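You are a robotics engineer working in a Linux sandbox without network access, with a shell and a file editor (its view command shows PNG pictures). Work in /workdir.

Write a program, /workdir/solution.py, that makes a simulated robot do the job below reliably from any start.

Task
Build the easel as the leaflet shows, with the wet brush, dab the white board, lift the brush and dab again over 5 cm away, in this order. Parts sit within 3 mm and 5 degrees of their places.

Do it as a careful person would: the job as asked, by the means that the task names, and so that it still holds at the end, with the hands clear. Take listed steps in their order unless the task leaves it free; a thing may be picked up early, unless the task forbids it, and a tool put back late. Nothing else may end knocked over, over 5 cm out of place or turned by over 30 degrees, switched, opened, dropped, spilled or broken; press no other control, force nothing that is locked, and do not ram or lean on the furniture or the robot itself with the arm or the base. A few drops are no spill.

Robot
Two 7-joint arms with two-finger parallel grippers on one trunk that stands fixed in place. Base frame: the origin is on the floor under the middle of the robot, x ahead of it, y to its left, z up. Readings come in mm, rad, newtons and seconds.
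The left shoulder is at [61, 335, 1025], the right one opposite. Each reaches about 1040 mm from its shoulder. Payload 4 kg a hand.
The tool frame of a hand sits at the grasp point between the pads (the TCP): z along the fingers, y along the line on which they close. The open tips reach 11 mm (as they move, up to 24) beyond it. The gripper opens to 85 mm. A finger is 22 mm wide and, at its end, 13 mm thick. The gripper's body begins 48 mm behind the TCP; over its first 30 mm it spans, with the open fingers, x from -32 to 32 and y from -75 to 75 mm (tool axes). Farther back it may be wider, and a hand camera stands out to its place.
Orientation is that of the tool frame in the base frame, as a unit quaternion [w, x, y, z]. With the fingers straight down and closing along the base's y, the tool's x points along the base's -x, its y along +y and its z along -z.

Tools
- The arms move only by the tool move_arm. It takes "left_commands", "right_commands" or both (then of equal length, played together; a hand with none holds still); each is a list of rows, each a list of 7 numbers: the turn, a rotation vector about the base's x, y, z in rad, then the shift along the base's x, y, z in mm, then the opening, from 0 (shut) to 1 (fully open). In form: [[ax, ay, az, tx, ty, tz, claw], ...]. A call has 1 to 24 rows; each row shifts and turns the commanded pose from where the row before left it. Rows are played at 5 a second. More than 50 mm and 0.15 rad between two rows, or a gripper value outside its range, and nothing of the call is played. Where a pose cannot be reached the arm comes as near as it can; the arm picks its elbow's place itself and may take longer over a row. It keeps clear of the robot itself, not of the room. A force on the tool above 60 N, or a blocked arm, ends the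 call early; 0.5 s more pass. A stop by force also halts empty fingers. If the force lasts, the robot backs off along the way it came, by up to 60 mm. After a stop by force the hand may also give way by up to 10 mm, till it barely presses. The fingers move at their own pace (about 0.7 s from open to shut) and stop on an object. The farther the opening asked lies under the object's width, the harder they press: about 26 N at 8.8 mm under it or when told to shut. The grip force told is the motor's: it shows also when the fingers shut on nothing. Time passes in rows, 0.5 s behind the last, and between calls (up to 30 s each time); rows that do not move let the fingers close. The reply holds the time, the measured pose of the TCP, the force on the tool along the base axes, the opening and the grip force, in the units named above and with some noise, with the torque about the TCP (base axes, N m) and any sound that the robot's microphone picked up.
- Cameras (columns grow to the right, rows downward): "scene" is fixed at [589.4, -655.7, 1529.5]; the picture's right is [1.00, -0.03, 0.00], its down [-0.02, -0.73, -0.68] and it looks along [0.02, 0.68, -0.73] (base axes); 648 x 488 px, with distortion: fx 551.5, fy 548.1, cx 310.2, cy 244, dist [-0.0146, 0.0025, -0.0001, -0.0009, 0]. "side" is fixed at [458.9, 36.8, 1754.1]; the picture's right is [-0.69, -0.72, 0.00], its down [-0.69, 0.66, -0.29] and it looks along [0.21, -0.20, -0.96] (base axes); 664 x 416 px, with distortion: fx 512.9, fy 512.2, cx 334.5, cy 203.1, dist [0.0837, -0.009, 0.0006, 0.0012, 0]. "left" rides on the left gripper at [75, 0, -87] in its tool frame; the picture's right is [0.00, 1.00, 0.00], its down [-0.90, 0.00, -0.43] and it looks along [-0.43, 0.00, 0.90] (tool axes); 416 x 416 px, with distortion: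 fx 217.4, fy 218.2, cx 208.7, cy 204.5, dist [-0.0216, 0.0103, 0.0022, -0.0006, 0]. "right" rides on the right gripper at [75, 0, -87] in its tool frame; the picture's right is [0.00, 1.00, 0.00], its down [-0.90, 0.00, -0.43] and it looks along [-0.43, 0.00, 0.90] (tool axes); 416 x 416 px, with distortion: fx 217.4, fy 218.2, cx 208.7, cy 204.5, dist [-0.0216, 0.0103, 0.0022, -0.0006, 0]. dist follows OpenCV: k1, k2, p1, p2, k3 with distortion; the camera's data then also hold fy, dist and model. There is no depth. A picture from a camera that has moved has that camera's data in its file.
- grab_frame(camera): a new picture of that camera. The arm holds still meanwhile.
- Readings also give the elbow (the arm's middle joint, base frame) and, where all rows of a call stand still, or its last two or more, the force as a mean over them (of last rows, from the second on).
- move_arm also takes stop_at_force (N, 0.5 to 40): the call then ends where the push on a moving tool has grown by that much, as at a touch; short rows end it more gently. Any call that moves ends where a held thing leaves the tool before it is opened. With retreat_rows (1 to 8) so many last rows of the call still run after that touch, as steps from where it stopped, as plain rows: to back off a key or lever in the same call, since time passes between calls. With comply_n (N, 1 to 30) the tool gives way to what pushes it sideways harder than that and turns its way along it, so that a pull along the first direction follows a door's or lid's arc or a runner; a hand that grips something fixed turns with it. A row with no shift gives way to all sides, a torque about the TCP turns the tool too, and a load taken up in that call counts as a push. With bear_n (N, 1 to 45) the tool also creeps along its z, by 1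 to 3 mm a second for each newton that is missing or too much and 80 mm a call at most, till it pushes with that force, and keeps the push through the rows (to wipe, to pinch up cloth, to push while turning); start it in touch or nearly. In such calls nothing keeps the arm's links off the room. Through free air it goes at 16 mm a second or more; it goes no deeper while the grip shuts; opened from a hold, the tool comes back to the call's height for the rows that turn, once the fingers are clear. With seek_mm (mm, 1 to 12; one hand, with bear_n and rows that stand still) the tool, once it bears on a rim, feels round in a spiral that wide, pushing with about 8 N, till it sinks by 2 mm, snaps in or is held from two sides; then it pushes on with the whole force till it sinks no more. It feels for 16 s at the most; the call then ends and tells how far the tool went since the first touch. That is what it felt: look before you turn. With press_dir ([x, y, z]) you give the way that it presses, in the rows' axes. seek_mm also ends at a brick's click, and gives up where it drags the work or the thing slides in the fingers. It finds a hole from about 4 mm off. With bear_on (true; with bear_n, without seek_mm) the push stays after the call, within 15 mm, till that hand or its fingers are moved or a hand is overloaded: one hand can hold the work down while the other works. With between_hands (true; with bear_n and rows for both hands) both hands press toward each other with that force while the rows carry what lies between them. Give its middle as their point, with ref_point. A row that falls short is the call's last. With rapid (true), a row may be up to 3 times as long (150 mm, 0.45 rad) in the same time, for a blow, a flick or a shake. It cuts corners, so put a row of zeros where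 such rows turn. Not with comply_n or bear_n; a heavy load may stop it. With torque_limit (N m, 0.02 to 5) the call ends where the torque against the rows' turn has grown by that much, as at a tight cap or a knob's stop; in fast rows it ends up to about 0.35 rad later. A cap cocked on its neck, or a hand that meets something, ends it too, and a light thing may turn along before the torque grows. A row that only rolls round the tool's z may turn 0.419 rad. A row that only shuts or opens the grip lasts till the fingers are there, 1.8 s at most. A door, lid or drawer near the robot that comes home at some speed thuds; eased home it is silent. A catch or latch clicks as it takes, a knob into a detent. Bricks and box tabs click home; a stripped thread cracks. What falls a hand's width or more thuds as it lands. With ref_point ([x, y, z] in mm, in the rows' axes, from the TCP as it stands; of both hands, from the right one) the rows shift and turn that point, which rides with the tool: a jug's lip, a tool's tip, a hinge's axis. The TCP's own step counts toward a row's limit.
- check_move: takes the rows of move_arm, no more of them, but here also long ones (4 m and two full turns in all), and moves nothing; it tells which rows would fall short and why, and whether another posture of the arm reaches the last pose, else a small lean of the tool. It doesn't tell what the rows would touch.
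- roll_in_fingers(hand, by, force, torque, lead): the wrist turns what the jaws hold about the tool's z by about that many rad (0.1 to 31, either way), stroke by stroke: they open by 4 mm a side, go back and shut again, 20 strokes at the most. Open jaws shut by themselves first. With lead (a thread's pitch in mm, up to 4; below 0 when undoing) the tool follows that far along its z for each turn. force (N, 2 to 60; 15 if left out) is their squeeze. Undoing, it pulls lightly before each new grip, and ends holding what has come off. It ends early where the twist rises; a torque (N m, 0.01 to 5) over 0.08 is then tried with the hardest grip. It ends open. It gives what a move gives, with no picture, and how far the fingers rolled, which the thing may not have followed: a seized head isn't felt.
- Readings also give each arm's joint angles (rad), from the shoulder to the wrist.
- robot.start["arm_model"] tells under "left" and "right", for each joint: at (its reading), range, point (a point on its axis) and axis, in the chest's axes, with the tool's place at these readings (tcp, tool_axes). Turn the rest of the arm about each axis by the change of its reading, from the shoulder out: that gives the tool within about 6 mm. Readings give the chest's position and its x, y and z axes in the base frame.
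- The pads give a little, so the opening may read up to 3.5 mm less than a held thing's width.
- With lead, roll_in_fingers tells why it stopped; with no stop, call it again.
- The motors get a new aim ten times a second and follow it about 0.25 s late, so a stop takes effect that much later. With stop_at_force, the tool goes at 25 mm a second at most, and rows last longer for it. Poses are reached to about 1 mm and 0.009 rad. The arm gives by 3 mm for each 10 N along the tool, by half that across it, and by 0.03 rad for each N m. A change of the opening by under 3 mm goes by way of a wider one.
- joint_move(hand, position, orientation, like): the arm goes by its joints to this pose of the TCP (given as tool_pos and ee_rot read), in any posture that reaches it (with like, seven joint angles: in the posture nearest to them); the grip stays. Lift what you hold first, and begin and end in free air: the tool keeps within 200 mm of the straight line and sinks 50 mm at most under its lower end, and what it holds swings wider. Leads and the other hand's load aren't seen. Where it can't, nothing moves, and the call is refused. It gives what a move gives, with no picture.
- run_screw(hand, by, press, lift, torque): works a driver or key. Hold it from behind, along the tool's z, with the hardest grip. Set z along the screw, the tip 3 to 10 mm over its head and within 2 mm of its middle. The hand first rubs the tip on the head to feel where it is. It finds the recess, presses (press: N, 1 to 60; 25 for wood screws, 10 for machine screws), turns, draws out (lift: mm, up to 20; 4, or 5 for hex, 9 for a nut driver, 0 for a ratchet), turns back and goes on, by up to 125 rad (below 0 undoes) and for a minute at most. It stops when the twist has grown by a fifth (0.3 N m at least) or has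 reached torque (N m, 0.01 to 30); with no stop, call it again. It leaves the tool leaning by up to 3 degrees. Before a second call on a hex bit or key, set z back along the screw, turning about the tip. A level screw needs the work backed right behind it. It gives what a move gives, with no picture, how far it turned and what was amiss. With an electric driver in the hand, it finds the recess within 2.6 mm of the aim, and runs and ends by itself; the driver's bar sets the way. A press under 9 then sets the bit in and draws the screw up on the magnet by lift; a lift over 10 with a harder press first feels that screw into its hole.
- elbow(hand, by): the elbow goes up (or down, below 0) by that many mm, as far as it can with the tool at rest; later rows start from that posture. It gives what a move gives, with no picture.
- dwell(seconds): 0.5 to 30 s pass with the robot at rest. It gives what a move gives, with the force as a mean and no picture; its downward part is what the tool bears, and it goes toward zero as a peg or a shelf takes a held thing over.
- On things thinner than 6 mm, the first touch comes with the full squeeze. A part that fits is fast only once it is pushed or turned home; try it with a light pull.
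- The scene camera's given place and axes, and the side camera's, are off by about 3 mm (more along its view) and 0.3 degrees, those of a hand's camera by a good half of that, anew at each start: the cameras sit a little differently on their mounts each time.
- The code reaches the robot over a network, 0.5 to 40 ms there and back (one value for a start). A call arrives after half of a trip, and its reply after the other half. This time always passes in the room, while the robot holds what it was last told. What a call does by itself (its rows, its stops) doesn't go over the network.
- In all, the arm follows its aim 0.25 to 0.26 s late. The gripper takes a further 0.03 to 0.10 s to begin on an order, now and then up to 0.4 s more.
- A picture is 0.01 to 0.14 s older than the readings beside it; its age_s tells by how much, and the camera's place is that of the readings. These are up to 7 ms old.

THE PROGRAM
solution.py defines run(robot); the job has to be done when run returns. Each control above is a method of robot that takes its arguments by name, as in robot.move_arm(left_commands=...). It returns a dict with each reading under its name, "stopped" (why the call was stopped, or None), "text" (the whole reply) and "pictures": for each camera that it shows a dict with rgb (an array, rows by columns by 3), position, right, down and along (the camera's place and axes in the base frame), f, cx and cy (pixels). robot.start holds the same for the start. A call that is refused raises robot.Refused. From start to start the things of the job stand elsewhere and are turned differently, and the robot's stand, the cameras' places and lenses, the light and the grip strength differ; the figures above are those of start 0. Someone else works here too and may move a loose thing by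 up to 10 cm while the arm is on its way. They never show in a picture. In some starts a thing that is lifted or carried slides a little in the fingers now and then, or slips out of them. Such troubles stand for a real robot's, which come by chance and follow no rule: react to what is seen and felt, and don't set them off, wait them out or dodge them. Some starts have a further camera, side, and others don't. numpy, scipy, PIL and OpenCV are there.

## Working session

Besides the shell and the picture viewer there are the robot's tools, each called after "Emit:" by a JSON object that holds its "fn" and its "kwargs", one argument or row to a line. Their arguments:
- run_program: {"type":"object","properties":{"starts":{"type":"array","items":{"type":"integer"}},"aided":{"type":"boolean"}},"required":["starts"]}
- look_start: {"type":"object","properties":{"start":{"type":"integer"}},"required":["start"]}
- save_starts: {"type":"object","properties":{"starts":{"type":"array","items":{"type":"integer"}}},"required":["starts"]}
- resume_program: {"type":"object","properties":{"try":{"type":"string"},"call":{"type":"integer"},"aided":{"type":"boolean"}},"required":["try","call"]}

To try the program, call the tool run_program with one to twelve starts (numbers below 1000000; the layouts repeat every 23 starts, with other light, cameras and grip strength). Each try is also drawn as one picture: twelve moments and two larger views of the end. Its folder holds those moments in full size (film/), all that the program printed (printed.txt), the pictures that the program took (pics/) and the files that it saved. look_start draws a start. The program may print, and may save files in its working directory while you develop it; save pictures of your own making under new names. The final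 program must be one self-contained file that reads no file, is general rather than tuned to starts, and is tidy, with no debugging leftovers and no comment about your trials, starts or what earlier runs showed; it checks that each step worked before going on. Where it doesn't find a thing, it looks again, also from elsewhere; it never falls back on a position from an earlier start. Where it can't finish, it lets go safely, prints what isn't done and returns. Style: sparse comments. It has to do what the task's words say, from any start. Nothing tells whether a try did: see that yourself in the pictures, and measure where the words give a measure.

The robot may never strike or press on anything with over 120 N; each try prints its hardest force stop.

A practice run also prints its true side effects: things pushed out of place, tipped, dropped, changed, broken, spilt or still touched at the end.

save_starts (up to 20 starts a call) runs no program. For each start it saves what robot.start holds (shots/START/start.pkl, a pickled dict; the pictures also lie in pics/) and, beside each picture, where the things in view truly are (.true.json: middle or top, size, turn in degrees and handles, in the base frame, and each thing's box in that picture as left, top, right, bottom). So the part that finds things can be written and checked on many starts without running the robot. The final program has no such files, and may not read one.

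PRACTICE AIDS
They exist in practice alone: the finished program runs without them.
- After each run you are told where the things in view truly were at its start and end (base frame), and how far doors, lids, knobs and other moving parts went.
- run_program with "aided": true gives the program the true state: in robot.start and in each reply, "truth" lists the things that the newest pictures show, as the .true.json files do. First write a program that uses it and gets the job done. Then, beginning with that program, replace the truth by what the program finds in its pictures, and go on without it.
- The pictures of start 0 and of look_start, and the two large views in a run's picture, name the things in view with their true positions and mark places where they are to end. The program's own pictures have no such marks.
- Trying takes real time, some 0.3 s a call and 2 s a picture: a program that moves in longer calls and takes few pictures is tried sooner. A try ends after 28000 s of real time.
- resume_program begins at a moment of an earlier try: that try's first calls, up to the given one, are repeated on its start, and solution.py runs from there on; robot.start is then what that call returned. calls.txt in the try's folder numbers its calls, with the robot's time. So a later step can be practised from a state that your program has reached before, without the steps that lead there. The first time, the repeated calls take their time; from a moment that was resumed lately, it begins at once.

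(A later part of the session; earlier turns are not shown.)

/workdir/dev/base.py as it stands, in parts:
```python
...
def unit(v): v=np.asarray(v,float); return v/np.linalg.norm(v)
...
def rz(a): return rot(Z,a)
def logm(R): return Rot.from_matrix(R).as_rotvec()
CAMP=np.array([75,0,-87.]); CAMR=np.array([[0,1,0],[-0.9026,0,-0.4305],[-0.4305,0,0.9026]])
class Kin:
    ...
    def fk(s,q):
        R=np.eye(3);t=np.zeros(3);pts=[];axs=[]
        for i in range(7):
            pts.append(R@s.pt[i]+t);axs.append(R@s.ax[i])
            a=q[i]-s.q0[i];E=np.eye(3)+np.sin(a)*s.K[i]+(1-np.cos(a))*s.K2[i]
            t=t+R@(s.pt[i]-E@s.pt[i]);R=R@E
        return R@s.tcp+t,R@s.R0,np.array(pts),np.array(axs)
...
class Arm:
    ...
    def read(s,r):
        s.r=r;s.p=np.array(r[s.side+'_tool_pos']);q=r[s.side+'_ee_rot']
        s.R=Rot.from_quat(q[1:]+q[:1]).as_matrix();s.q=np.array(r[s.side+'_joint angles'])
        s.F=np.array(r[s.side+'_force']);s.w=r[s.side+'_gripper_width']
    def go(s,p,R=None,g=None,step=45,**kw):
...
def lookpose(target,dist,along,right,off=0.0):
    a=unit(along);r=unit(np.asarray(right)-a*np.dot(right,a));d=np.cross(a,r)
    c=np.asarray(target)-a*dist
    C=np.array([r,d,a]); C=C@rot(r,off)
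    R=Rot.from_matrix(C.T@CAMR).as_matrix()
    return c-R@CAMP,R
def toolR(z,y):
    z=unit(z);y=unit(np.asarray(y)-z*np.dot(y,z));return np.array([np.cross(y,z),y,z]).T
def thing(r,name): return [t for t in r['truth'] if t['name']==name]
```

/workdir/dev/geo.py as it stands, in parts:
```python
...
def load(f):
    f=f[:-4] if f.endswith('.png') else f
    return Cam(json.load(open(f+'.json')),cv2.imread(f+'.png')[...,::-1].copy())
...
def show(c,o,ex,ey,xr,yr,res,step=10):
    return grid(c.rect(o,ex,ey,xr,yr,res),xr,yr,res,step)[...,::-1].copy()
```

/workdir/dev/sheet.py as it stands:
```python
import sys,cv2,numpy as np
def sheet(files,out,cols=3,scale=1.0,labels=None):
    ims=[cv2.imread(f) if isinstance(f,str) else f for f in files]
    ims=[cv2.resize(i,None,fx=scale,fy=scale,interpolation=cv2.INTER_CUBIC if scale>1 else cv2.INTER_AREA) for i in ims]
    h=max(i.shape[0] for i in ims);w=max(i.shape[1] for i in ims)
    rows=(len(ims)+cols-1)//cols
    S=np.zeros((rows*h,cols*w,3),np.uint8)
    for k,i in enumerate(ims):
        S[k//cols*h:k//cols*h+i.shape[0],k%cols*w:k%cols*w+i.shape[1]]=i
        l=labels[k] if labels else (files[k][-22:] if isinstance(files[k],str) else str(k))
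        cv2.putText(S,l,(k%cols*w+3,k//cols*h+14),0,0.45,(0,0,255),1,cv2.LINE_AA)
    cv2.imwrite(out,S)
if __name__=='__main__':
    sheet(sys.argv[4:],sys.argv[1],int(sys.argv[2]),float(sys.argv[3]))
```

View /workdir/out/a.png

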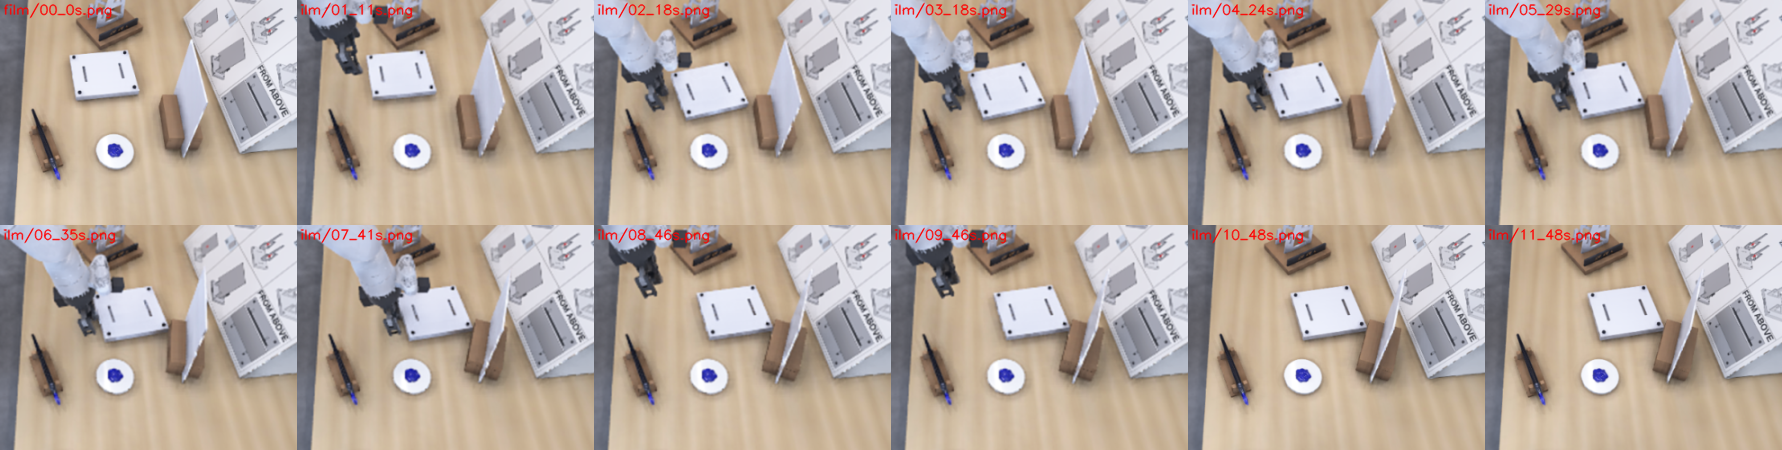

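```bash
cd /workdir
cat dev/base.py > solution.py; cat >> solution.py <<'E'
import pickle
LOG=[]
class Spy:
    def __init__(s,r): s.r=r;s.start=r.start;s.Refused=r.Refused
    def __getattr__(s,n):
        def f(**k):
            r=getattr(s.r,n)(**k);LOG.append((n,k,{a:b for a,b in r.items() if a!='pictures'}));pickle.dump(LOG,open('log.pkl','wb'));return r
        return f
def run(robot):
    robot=Spy(robot)
    np.set_printoptions(precision=2,suppress=True)
    L=Arm(robot,'left');Rr=Arm(robot,'right')
    L.g=Rr.g=0
    L.go([450,250,1080]);Rr.go([450,-250,1080])
    for stroke,turn in enumerate((45,90,45)):
        for rep in range(2):
            f=[t for c in ('scene','side') for t in thing(robot.grab_frame(camera=c),'easel foot')][0];print(f)
            c=np.array(f['centre'][:2]+[769.]);yaw=f['yaw']
            want=-turn/2 if stroke<2 else -45
            k=round((want+90-yaw)/90); a=yaw+90*k-90; half=75 if k%2==0 else 65
            T=rz(np.radians(a));n=T@[0,1,0]
            for arm,s in ((L,1),(Rr,-1)):
                R=rz(np.radians(a))@toolR([0.45,-s*0.05,-1],[0,1,0])
                p=c+s*n*(half+13+8)-R[:,2]*23-[0,0,19]
                arm.goal=(p,R)
                if rep==0: arm.go(p*[1,1,0]+[0,0,950],R)
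                arm.go(p+[0,0,30],R);print(arm.q)
        for arm in (L,Rr): arm.go(*arm.goal,step=5,stop_at_force=8)
        r=robot.move_arm(left_commands=[[0]*7]*5,right_commands=[[0]*7]*5,between_hands=True,bear_n=14,ref_point=list(c-Rr.p));L.read(r);Rr.read(r);print(L.p,Rr.p,L.F,Rr.F,r['stopped'])
        rows=[[0,0,np.radians(turn)/24,-1 if stroke==0 else 0,0,0,0]]*24
        r=robot.move_arm(left_commands=rows,right_commands=rows,between_hands=True,bear_n=14,ref_point=list(c-Rr.p));L.read(r);Rr.read(r);print(L.p,Rr.p,L.F,Rr.F,r['stopped'],L.q,Rr.q)
        if stroke==0: print(r['text'][-400:])
        n=unit(L.p-Rr.p)
        r=robot.move_arm(left_commands=[[0,0,0,*(n*5),0]]*2,right_commands=[[0,0,0,*(-n*5),0]]*2);L.read(r);Rr.read(r)
        for arm in (L,Rr): arm.go(arm.p*[1,1,0]+[0,0,950])
    L.go([450,250,1080]);Rr.go([450,-250,1080])
    print(thing(robot.grab_frame(camera='scene'),'easel foot'))
E

```

```text
(no output)
```

Emit:
{"fn": "run_program", "kwargs": {
  "starts": [20],
  "aided": true
}}

```text
start 20: the program ran to its end; ended at 78 s after 56 calls; force stops 0; side effects: none; picture: runs/009_start20/film.png
truly, at the start (base frame, mm): easel foot middle [676.0, 30.0, 752.0], turned 88.0 degrees; easel cheek middle [615.0, 247.0, 827.0], turned -89.0 degrees; easel cheek middle [616.0, 205.0, 827.0], turned -89.0 degrees; cross bar middle [615.0, 163.0, 764.0], turned 1.0 degrees; white board middle [839.0, -179.0, 848.0], turned -89.0 degrees; wet brush middle [570.0, -124.0, 768.0], turned -87.0 degrees; brush rest middle [570.0, -124.0, 755.0], turned -87.0 degrees; easel parts holder middle [615.0, 205.0, 749.0], turned -89.0 degrees
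truly, at the end (base frame, mm): easel foot middle [723.0, 70.0, 752.0], turned -162.0 degrees; easel cheek middle [610.0, 256.0, 827.0], turned -84.0 degrees; easel cheek middle [613.0, 222.0, 827.0], turned -84.0 degrees; cross bar middle [618.0, 173.0, 764.0], turned 6.0 degrees; white board middle [839.0, -179.0, 848.0], turned -89.0 degrees; wet brush middle [570.0, -124.0, 768.0], turned -87.0 degrees; easel parts holder middle [613.0, 214.0, 749.0], turned -84.0 degrees; brush rest middle [570.0, -124.0, 755.0], turned -87.0 degrees; grey joint bracket middle [575.0, -400.0, 756.0], turned -90.0 degrees; mini canvas middle [600.0, 435.0, 748.0], turned -85.0 degrees; mixing slab middle [695.0, -195.0, 746.0], turned -90.0 degrees; grey joint bracket middle [575.0, -485.0, 756.0], turned -90.0 degrees; blue servo middle [685.0, -415.0, 760.0], turned -90.0 degrees
  1.38  3.06]
right err [-0.2  0.1  1.1] [ 0.6 -0.1  0.1] 0.0
right err [0.3 0.8 0.1] [0.2 0.  0.3] 0.0
[ 0.52  1.   -0.46  1.25  0.92  1.14  1.02]
{'name': 'easel foot', 'centre': [662.0, 35.0, 752.0], 'size': [150.0, 130.0, 23.0], 'yaw': 131.0, 'tilt': 0, 'foot_top_z': [740.0, 763.0]}
left err [-0.5  0.6 24.4] [-0.1 -0.6  0.8] 0.0
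[-0.26  1.57 -1.8   1.19  1.65  1.36  3.06]
right err [ 0.6 -0.8 -0.3] [-0.4  0.3  0.4] 0.0
[ 0.51  1.   -0.46  1.25  0.92  1.13  1.02]
stopped stopped in row 7 (left hand): the force on the tool changed by as much as was asked; the commanded pose now lies on the row's line, as far along as the tool got
left err [-1.6  1.  34. ] [-1.  -0.5  0. ] 0.0
right err [-0.1  0.3 -0.8] [-0.5 -0.1 -0.9] 0.0
[704.5  86.1 804.7] [604.1  -2.6 773.4] [ 2.4 -0.3  4.5] [-3.  -2.5  0.1] None
[616.8  40.4 794.9] [704.5   8.2 785.6] [-8.  13.5  3.4] [  7.2 -15.1   1. ] None [ 0.12  1.4  -1.43  1.35  1.76  1.63  0.95] [-0.01  1.24 -1.    1.17  1.03  0.78  2.92]
left err [  -1.9   -4.8 -108.5] [-2.   1.4 -0.1] 0.0
right err [  -0.5    4.5 -143.4] [ 2.  -1.4 -3.4] 0.0
{'name': 'easel foot', 'centre': [716.0, 68.0, 752.0], 'size': [150.0, 130.0, 23.0], 'yaw': 154.0, 'tilt': 0, 'foot_top_z': [740.0, 763.0]}
left err [-0.2  0.3 -0.2] [-1.  -0.1 -0.3] 0.0
left err [ 0.2 -0.9 -0.3] [ 0.3  0.5 -0.9] 0.0
[-0.32  1.49 -1.58  1.26  1.67  1.22  2.63]
right err [0.  0.  0.7] [ 0.1 -0.1 -0.8] 0.0
right err [-1.9  0.   0.5] [ 1.   0.5 -0.2] 0.0
[ 0.4   1.05 -0.54  1.18  1.04  0.99  1.45]
{'name': 'easel foot', 'centre': [716.0, 68.0, 752.0], 'size': [150.0, 130.0, 23.0], 'yaw': 154.0, 'tilt': 0, 'foot_top_z': [740.0, 763.0]}
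left err [-0.8  0.1  0.5] [0.9 0.8 0.5] 0.0
[-0.32  1.49 -1.58  1.26  1.66  1.22  2.63]
right err [ 0.6  0.2 -0.7] [-0.6  0.6 -0.5] 0.0
[ 0.4   1.06 -0.54  1.16  1.03  1.    1.47]
left err [0.9 1.1 0.2] [ 0.5 -1.4  0.8] 0.0
right err [-0.2  0.   0.8] [ 0.3 -0.9 -0.2] 0.0
[741.2 141.8 770.7] [675.5   3.2 772.2] [ 5.3  8.8 -0.3] [-10.8 -12.3   6.4] None
[693.1 136.4 769.7] [743.8  -8.1 769. ] [-4.2 14.5  2.8] [  5.2 -11.7  -2.4] None [-0.14  1.42 -1.38  1.41  1.81  1.4   1.5 ] [ 0.15  1.21 -0.77  1.07  1.08  0.79  2.42]
left err [ 0.3 -2.1  0.2] [ 0.3 -1.1 -0.4] 0.0
right err [-2.6  4.8  0.9] [ 0.7 -1.3 -0.9] 0.0
left err [0.2 0.3 0.7] [ 0.   0.5 -0.1] 0.0
right err [-0.5 -0.4 -1.2] [ 0.4  0.  -0.5] 0.0
[{'name': 'easel foot', 'centre': [723.0, 70.0, 752.0], 'size': [150.0, 130.0, 23.0], 'yaw': -162.0, 'tilt': 0, 'foot_top_z': [740.0, 763.0]}]
```

```bash
cd /workdir; ls runs/009_start20; cat > /tmp/t.py <<'E'
import sys;sys.path.insert(0,'/workdir/dev')
from base import *
import pickle,glob
np.set_printoptions(precision=2,suppress=True,linewidth=200)
st=pickle.load(open('/workdir/shots/20/start.pkl','rb'))
LOG=pickle.load(open(glob.glob('runs/009_start20/**/log.pkl',recursive=True)[0],'rb'))
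for side in ('left','right'):
  K=Kin(st,side);prev=st
  for n,k,r in LOG[:34]:
    if n!='move_arm': continue
    if side+'_commands' in k and 'ref_point' not in k:
        q=np.array(prev[side+'_joint angles']);q1=np.array(r[side+'_joint angles'])
        p0,R0=K.fk(q)[:2];p1,R1=K.fk(q1)[:2];w=logm(R1@R0.T)
        for t in np.linspace(0,1,60):
            for _ in range(2):
                a,A,pts,axs=K.fk(q)
                e=np.r_[(p0+(p1-p0)*t-a)/300,logm(Rot.from_rotvec(w*t).as_matrix()@R0@A.T)]
                J=np.r_[np.cross(axs,a-pts).T/300,axs.T];q=q+np.linalg.pinv(J)@e
        print(side[0],len(k[side+'_commands']),np.array(r[side+'_tool_pos']).round(),q1,'minnorm diff',q1-q,np.array(r[side+'_elbow']).round())
    prev=r
print(LOG[0][2].keys()); print([l[2]['text'][-330:] for l in LOG if 'ref_point' in l[1]][1])
E
python3 /tmp/t.py
```

```text
calls.txt
film
film.png
log.pkl
pics
printed.txt
solution.py
l 2 [ 449.  250. 1080.] [-0.23  0.25 -0.55  1.5   0.13  1.43  2.81] minnorm diff [ 0. -0.  0.  0. -0. -0.  0.] [ 154.  361. 1432.]
l 7 [672. 127. 950.] [ 0.12  0.64 -0.42  1.42  0.53  0.76  2.45] minnorm diff [-0.01  0.   -0.02 -0.    0.01  0.   -0.01] [ 307.  310. 1363.]
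l 4 [669. 127. 802.] [ 0.24  0.83 -0.21  1.59  0.68  0.39  2.25] minnorm diff [ 0.   -0.    0.    0.   -0.01 -0.    0.  ] [ 361.  263. 1310.]
l 1 [670. 127. 800.] [ 0.23  0.83 -0.22  1.58  0.68  0.4   2.26] minnorm diff [-0.  0. -0. -0.  0.  0. -0.] [ 363.  266. 1309.]
l 6 [669. 128. 771.] [ 0.25  0.88 -0.18  1.6   0.7   0.32  2.22] minnorm diff [-0.    0.   -0.   -0.    0.01  0.   -0.  ] [ 372.  256. 1296.]
l 2 [595.  90. 770.] [0.73 0.9  0.18 1.53 0.46 0.65 1.41] minnorm diff [-0. -0. -0. -0.  0.  0. -0.] [ 309.  113. 1284.]
l 5 [594.  88. 951.] [0.69 0.63 0.11 1.37 0.39 1.03 1.61] minnorm diff [ 0.  0.  0.  0. -0. -0.  0.] [ 254.  173. 1364.]
l 12 [720. 100. 950.] [-0.22  1.35 -1.83  1.07  1.48  1.47  3.06] minnorm diff [-0.14  0.48 -1.15 -0.01  1.16  0.52 -0.45] [ 458.  433. 1123.]
l 4 [722.  99. 838.] [-0.25  1.55 -1.82  1.18  1.64  1.38  3.06] minnorm diff [ 0.01  0.04 -0.07  0.    0.06  0.05 -0.  ] [ 461.  446. 1039.]
l 1 [721. 100. 825.] [-0.26  1.57 -1.8   1.19  1.65  1.36  3.06] minnorm diff [-0.   -0.    0.01 -0.   -0.   -0.   -0.  ] [ 463.  450. 1033.]
l 11 [720. 100. 805.] [-0.26  1.56 -1.73  1.2   1.62  1.3   3.05] minnorm diff [-0.01 -0.03  0.06 -0.   -0.05 -0.04 -0.  ] [ 464.  452. 1038.]
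l 2 [610.  44. 794.] [ 0.13  1.4  -1.43  1.35  1.73  1.65  0.95] minnorm diff [ 0. -0.  0.  0. -0. -0. -0.] [ 469.  290. 1104.]
r 3 [ 450. -250. 1081.] [-0.2   0.25 -0.52  1.49  0.12  1.43  2.82] minnorm diff [-0.    0.   -0.01 -0.    0.    0.   -0.  ] [ 157. -358. 1432.]
r 7 [663. -65. 947.] [ 0.29  0.68 -0.36  1.33  0.56  0.84  2.27] minnorm diff [-0.01  0.   -0.01 -0.    0.01  0.   -0.01] [ 313. -261. 1350.]
r 4 [662. -67. 802.] [ 0.38  0.85 -0.19  1.51  0.71  0.48  2.06] minnorm diff [ 0. -0.  0.  0. -0. -0.  0.] [ 357. -217. 1300.]
r 1 [663. -67. 801.] [ 0.37  0.86 -0.2   1.5   0.7   0.48  2.06] minnorm diff [-0.  0. -0. -0.  0.  0. -0.] [ 358. -218. 1302.]
r 7 [664. -66. 771.] [ 0.4   0.91 -0.16  1.5   0.73  0.44  2.02] minnorm diff [-0.  0. -0. -0.  0.  0. -0.] [ 369. -205. 1282.]
r 2 [715. -37. 771.] [-0.01  1.17 -0.79  1.2   0.82  0.67  3.06] minnorm diff [-0.01  0.01 -0.03 -0.    0.04  0.01 -0.02] [ 446. -339. 1196.]
r 4 [711. -33. 950.] [-0.07  1.06 -1.18  1.03  0.93  1.12  3.06] minnorm diff [-0.05  0.09 -0.24 -0.    0.24  0.09 -0.11] [ 421. -364. 1238.]
r 12 [590. -15. 951.] [ 0.51  0.83 -0.52  1.09  0.82  1.4   1.22] minnorm diff [ 0.04 -0.02  0.1   0.   -0.07 -0.04  0.03] [ 334. -185. 1312.]
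r 4 [590. -14. 801.] [ 0.52  1.   -0.46  1.25  0.92  1.14  1.02] minnorm diff [-0.    0.   -0.01 -0.    0.01  0.   -0.  ] [ 368. -161. 1253.]
r 1 [591. -16. 801.] [ 0.51  1.   -0.46  1.25  0.92  1.13  1.02] minnorm diff [-0.  0. -0. -0.  0.  0. -0.] [ 372. -161. 1250.]
r 6 [590. -15. 770.] [ 0.53  1.05 -0.44  1.26  0.95  1.09  0.99] minnorm diff [ 0. -0.  0.  0. -0. -0.  0.] [ 377. -154. 1239.]
r 2 [708.  12. 786.] [ 0.    1.23 -0.99  1.17  1.04  0.77  2.9 ] minnorm diff [ 0. -0.  0.  0. -0. -0.  0.] [ 455. -338. 1169.]
dict_keys(['stopped', 'text', 't', 'left_tool_pos', 'left_ee_rot', 'left_force', 'left_moment', 'left_gripper_width', 'left_grasp_force', 'left_joint angles', 'left_elbow', 'right_tool_pos', 'right_ee_rot', 'right_force', 'right_moment', 'right_gripper_width', 'right_grasp_force', 'right_joint angles', 'right_elbow', "left joints allow a turn about the tool's z of", 'chest position', 'chest axes', 'truth'])
 angles: [0.01, 1.143, -0.74, 1.216, 0.794, 0.646, 3.054]
right_elbow: [437.4, -331.5, 1204.6]
left joints allow a turn about the tool's z of: [2.094, -5.585]
right joints allow a turn about the tool's z of: [6.283, -0.175]
chest position: [-0.0, 0.1, 1024.8]
chest axes: [[1.0, 0.0, -0.0001], [0.0, 1.0, 0.0], [0.0001, 0.0, 1.0]]
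```

```bash
cd /workdir
cat dev/base.py > solution.py; cat >> solution.py <<'E'
def run(robot):
    np.set_printoptions(precision=2,suppress=True)
    L=Arm(robot,'left');Rr=Arm(robot,'right')
    R=toolR([0,0,-1],[1,0,0])
    L.go([520,120,1000],R)
    def mv(d,n=1,w=(0,0,0)):
        r=robot.move_arm(left_commands=[[*w,*d,1.0]]*n);L.read(r);return r
    def cam():
        c=robot.grab_frame(camera='left')['pictures']['left'];return logm(np.array([c['right'],c['down'],c['along']]).T@CAMR@R.T)*1000,c['position']
    print('settle')
    for k in range(4): mv([0,0,0]);print(L.p,L.r['left_ee_rot'])
    print(cam())
    print('steps x')
    for d in [.3]*6+[-.3]*6: mv([d,0,0]);print(L.p,logm(L.R@R.T)*1000)
    print('big')
    for d in ([0,0,-10],[0,0,-10],[0,0,10],[0,0,10],[10,0,0],[-10,0,0],[0,10,0],[0,-10,0],[0,0,-2],[0,0,-2],[0,0,2],[0,0,2]):
        mv(d);a=L.p;mv([0,0,0]);print(d,a,L.p,logm(L.R@R.T)*1000)
    print('rot')
    for d in [.002]*4+[-.002]*4: mv([0,0,0],w=(d,0,0));print(L.p,logm(L.R@R.T)*1000)
    q,Q=lookpose(L.p+[0,0,60],260,[0,1,-0.0001],[1,0,0],0.15)
    Rr.go(q,Q);print(Rr.q)
    for g in (0,0.25,0.5,1):
        L.go(L.p,g=g);robot.grab_frame(camera='right');robot.grab_frame(camera='left')
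E

```

```text
(no output)
```

Emit:
{"fn": "run_program", "kwargs": {
  "starts": [16]
}}

```text
start 16: the program ran to its end; ended at 45 s after 63 calls; force stops 0; side effects: none; picture: runs/010_start16/film.png
truly, at the start (base frame, mm): easel foot middle [641.0, 61.0, 752.0], turned -105.0 degrees; easel cheek middle [655.0, 303.0, 827.0], turned -87.0 degrees; easel cheek middle [657.0, 261.0, 827.0], turned -87.0 degrees; cross bar middle [658.0, 219.0, 764.0], turned 3.0 degrees; white board middle [831.0, -15.0, 848.0], turned -56.0 degrees; wet brush middle [604.0, -136.0, 768.0], turned -100.0 degrees; brush rest middle [604.0, -136.0, 755.0], turned -100.0 degrees; easel parts holder middle [656.0, 261.0, 749.0], turned -87.0 degrees; grey joint bracket middle [625.0, -350.0, 756.0], turned -90.0 degrees; mini canvas middle [650.0, 485.0, 748.0], turned -85.0 degrees; mixing slab middle [745.0, -145.0, 746.0], turned -90.0 degrees
truly, at the end (base frame, mm): easel foot middle [641.0, 61.0, 752.0], turned -105.0 degrees; easel cheek middle [655.0, 303.0, 827.0], turned -87.0 degrees; easel cheek middle [657.0, 261.0, 827.0], turned -87.0 degrees; cross bar middle [658.0, 219.0, 764.0], turned 3.0 degrees; white board middle [831.0, -15.0, 848.0], turned -56.0 degrees; wet brush middle [604.0, -136.0, 768.0], turned -100.0 degrees; easel parts holder middle [656.0, 261.0, 749.0], turned -87.0 degrees; brush rest middle [604.0, -136.0, 755.0], turned -100.0 degrees; mixing slab middle [745.0, -145.0, 746.0], turned -90.0 degrees; white board holder middle [831.0, -15.0, 765.0], turned -56.0 degrees; mini canvas middle [650.0, 485.0, 748.0], turned -85.0 degrees
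left err [-16.6  38.   14.1] [-0.4  0.3 -0.6] 85.3
settle
[ 503.3  158.1 1014.3] [0.002, 0.589, 0.808, 0.001]
[ 503.4  158.1 1014.4] [0.002, 0.589, 0.808, 0.001]
[ 503.3  158.1 1014.3] [0.002, 0.589, 0.808, 0.001]
[ 503.4  158.2 1014.3] [0.002, 0.589, 0.808, 0.001]
(array([  1.23,  -3.15, 312.57]), array([ 480.4,  229.6, 1101.5]))
steps x
[ 503.4  158.1 1014.4] [ -1.42  -4.26 311.  ]
[ 503.3  158.1 1014.4] [ -1.42  -4.26 311.  ]
[ 504.4  157.7 1013.1] [ -1.42  -4.26 311.  ]
[ 504.4  157.8 1013.2] [ -1.42  -4.26 311.  ]
[ 504.4  157.8 1013.3] [ -1.42  -4.26 311.  ]
[ 505.4  157.2 1013.2] [ -1.42  -4.26 311.  ]
[ 504.4  157.6 1013.4] [ -1.42  -4.26 311.  ]
[ 504.4  157.5 1013.5] [ -1.42  -4.26 311.  ]
[ 504.4  157.5 1013.4] [ -1.42  -4.26 311.  ]
[ 504.4  157.5 1013.4] [ -1.42  -4.26 311.  ]
[ 504.4  157.5 1013.4] [ -1.42  -4.26 311.  ]
[ 504.4  157.5 1013.4] [ -1.42  -4.26 311.  ]
big
[0, 0, -10] [ 504.2  157.3 1003.7] [ 504.1  157.  1003.3] [ -1.42  -4.26 311.  ]
[0, 0, -10] [504.5 157.8 993.6] [504.7 157.7 993.9] [ -1.42  -4.26 311.  ]
[0, 0, 10] [ 504.9  157.6 1003.8] [ 504.8  157.6 1003.9] [ -1.42  -4.26 311.  ]
[0, 0, 10] [ 504.5  156.8 1013.8] [ 504.5  157.  1013.7] [ -1.42  -4.26 311.  ]
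[10, 0, 0] [ 506.   157.  1013.5] [ 505.9  156.9 1013.7] [ -1.42  -4.26 311.  ]
[-10, 0, 0] [ 495.6  157.  1013.3] [ 495.7  156.8 1013.1] [ -1.42  -4.26 313.79]
[0, 10, 0] [ 495.3  166.9 1012.8] [ 495.4  166.8 1012.8] [ -1.42  -4.26 319.38]
[0, -10, 0] [ 494.6  157.4 1013. ] [ 494.5  157.6 1013.1] [ -1.42  -4.26 319.38]
[0, 0, -2] [ 494.5  157.6 1011. ] [ 494.5  157.5 1011.2] [ -1.42  -4.26 319.38]
[0, 0, -2] [ 495.4  157.1 1009.1] [ 495.4  157.1 1009.2] [ -1.42  -4.26 319.38]
[0, 0, 2] [ 494.5  157.5 1011.1] [ 494.5  157.5 1011. ] [ -1.42  -4.26 319.38]
[0, 0, 2] [ 494.4  157.4 1013.1] [ 494.4  157.5 1013. ] [ -1.42  -4.26 319.38]
rot
[ 494.9  158.6 1013. ] [ -1.42  -4.26 321.  ]
[ 494.9  158.5 1013. ] [ -1.42  -4.26 319.38]
[ 494.9  158.5 1013. ] [ -1.42  -4.26 319.38]
[ 494.9  158.5 1013. ] [ -1.42  -4.26 319.38]
[ 494.9  158.5 1013. ] [ -1.42  -4.26 319.38]
[ 495.7  157.8 1013.1] [ -1.42  -4.26 319.38]
[ 495.7  158.  1013.1] [ -1.42  -4.26 319.38]
[ 495.7  157.9 1013.1] [ -1.42  -4.26 319.38]
right err [ 0.1 -0.8  0.5] [ 0.5 -0.4  0.4] 85.0
[-0.49  1.33 -0.92  1.85 -1.29  1.02  2.84]
left err [0.  0.1 0. ] [-0.3  0.   0.3] 0.3
left err [0. 0. 0.] [-0.6  0.4  0.2] 20.8
left err [0. 0. 0.] [-0.4 -0.4 -0.5] 43.0
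left err [0. 0. 0.] [ 0.3  1.  -0.2] 85.2
```

```bash
cd /workdir; cat > /tmp/t.py <<'E'
import sys;sys.path.insert(0,'/workdir/dev')
from geo import *
from base import CAMP,CAMR,toolR
fs=sorted(f for f in glob.glob('runs/010_start16/pics/*right.png') if '000_' not in f)
l=load(sorted(glob.glob('runs/010_start16/pics/*left.png'))[-1])
R=l.R.T@CAMR;p=l.pos-R@CAMP
cv2.imwrite('out/a.png',np.hstack([show(load(f),p,R[:,1],-R[:,2],(-95,95),(-40,200),0.4,20) for f in fs]))
E
python3 /tmp/t.py
```

```text
(no output)
```

View /workdir/out/a.png

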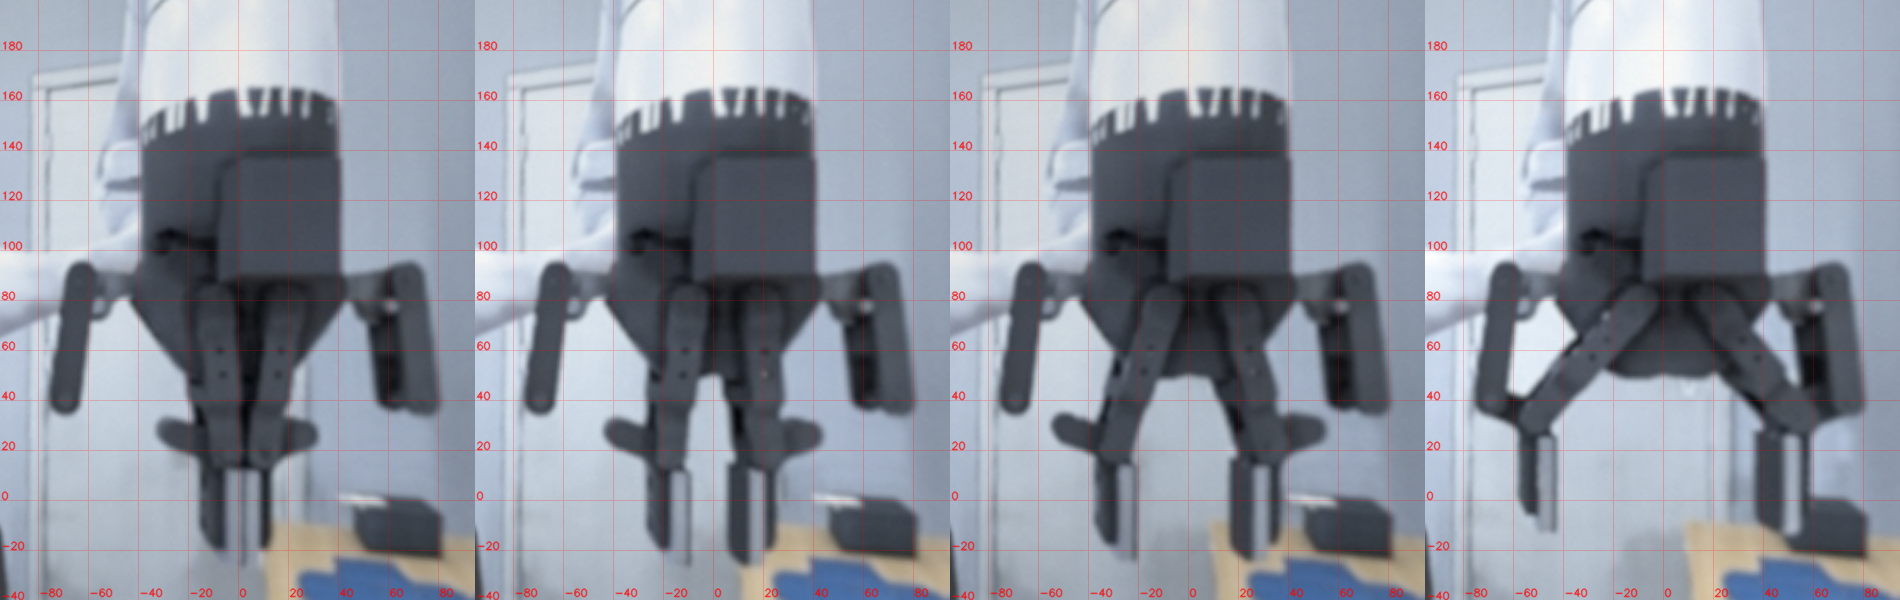

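```bash
cd /workdir
python3 - <<'E'
import sys,glob,cv2;sys.path.insert(0,'dev')
from sheet import sheet
sheet([cv2.imread(f'shots/{s}/pics/000_{"left" if s%2 else "right"}.png')[130:330] for s in range(4,40)][:30],'out/a.png',5,0.9,[str(s) for s in range(4,40)])
E
```

```text
(no output)
```

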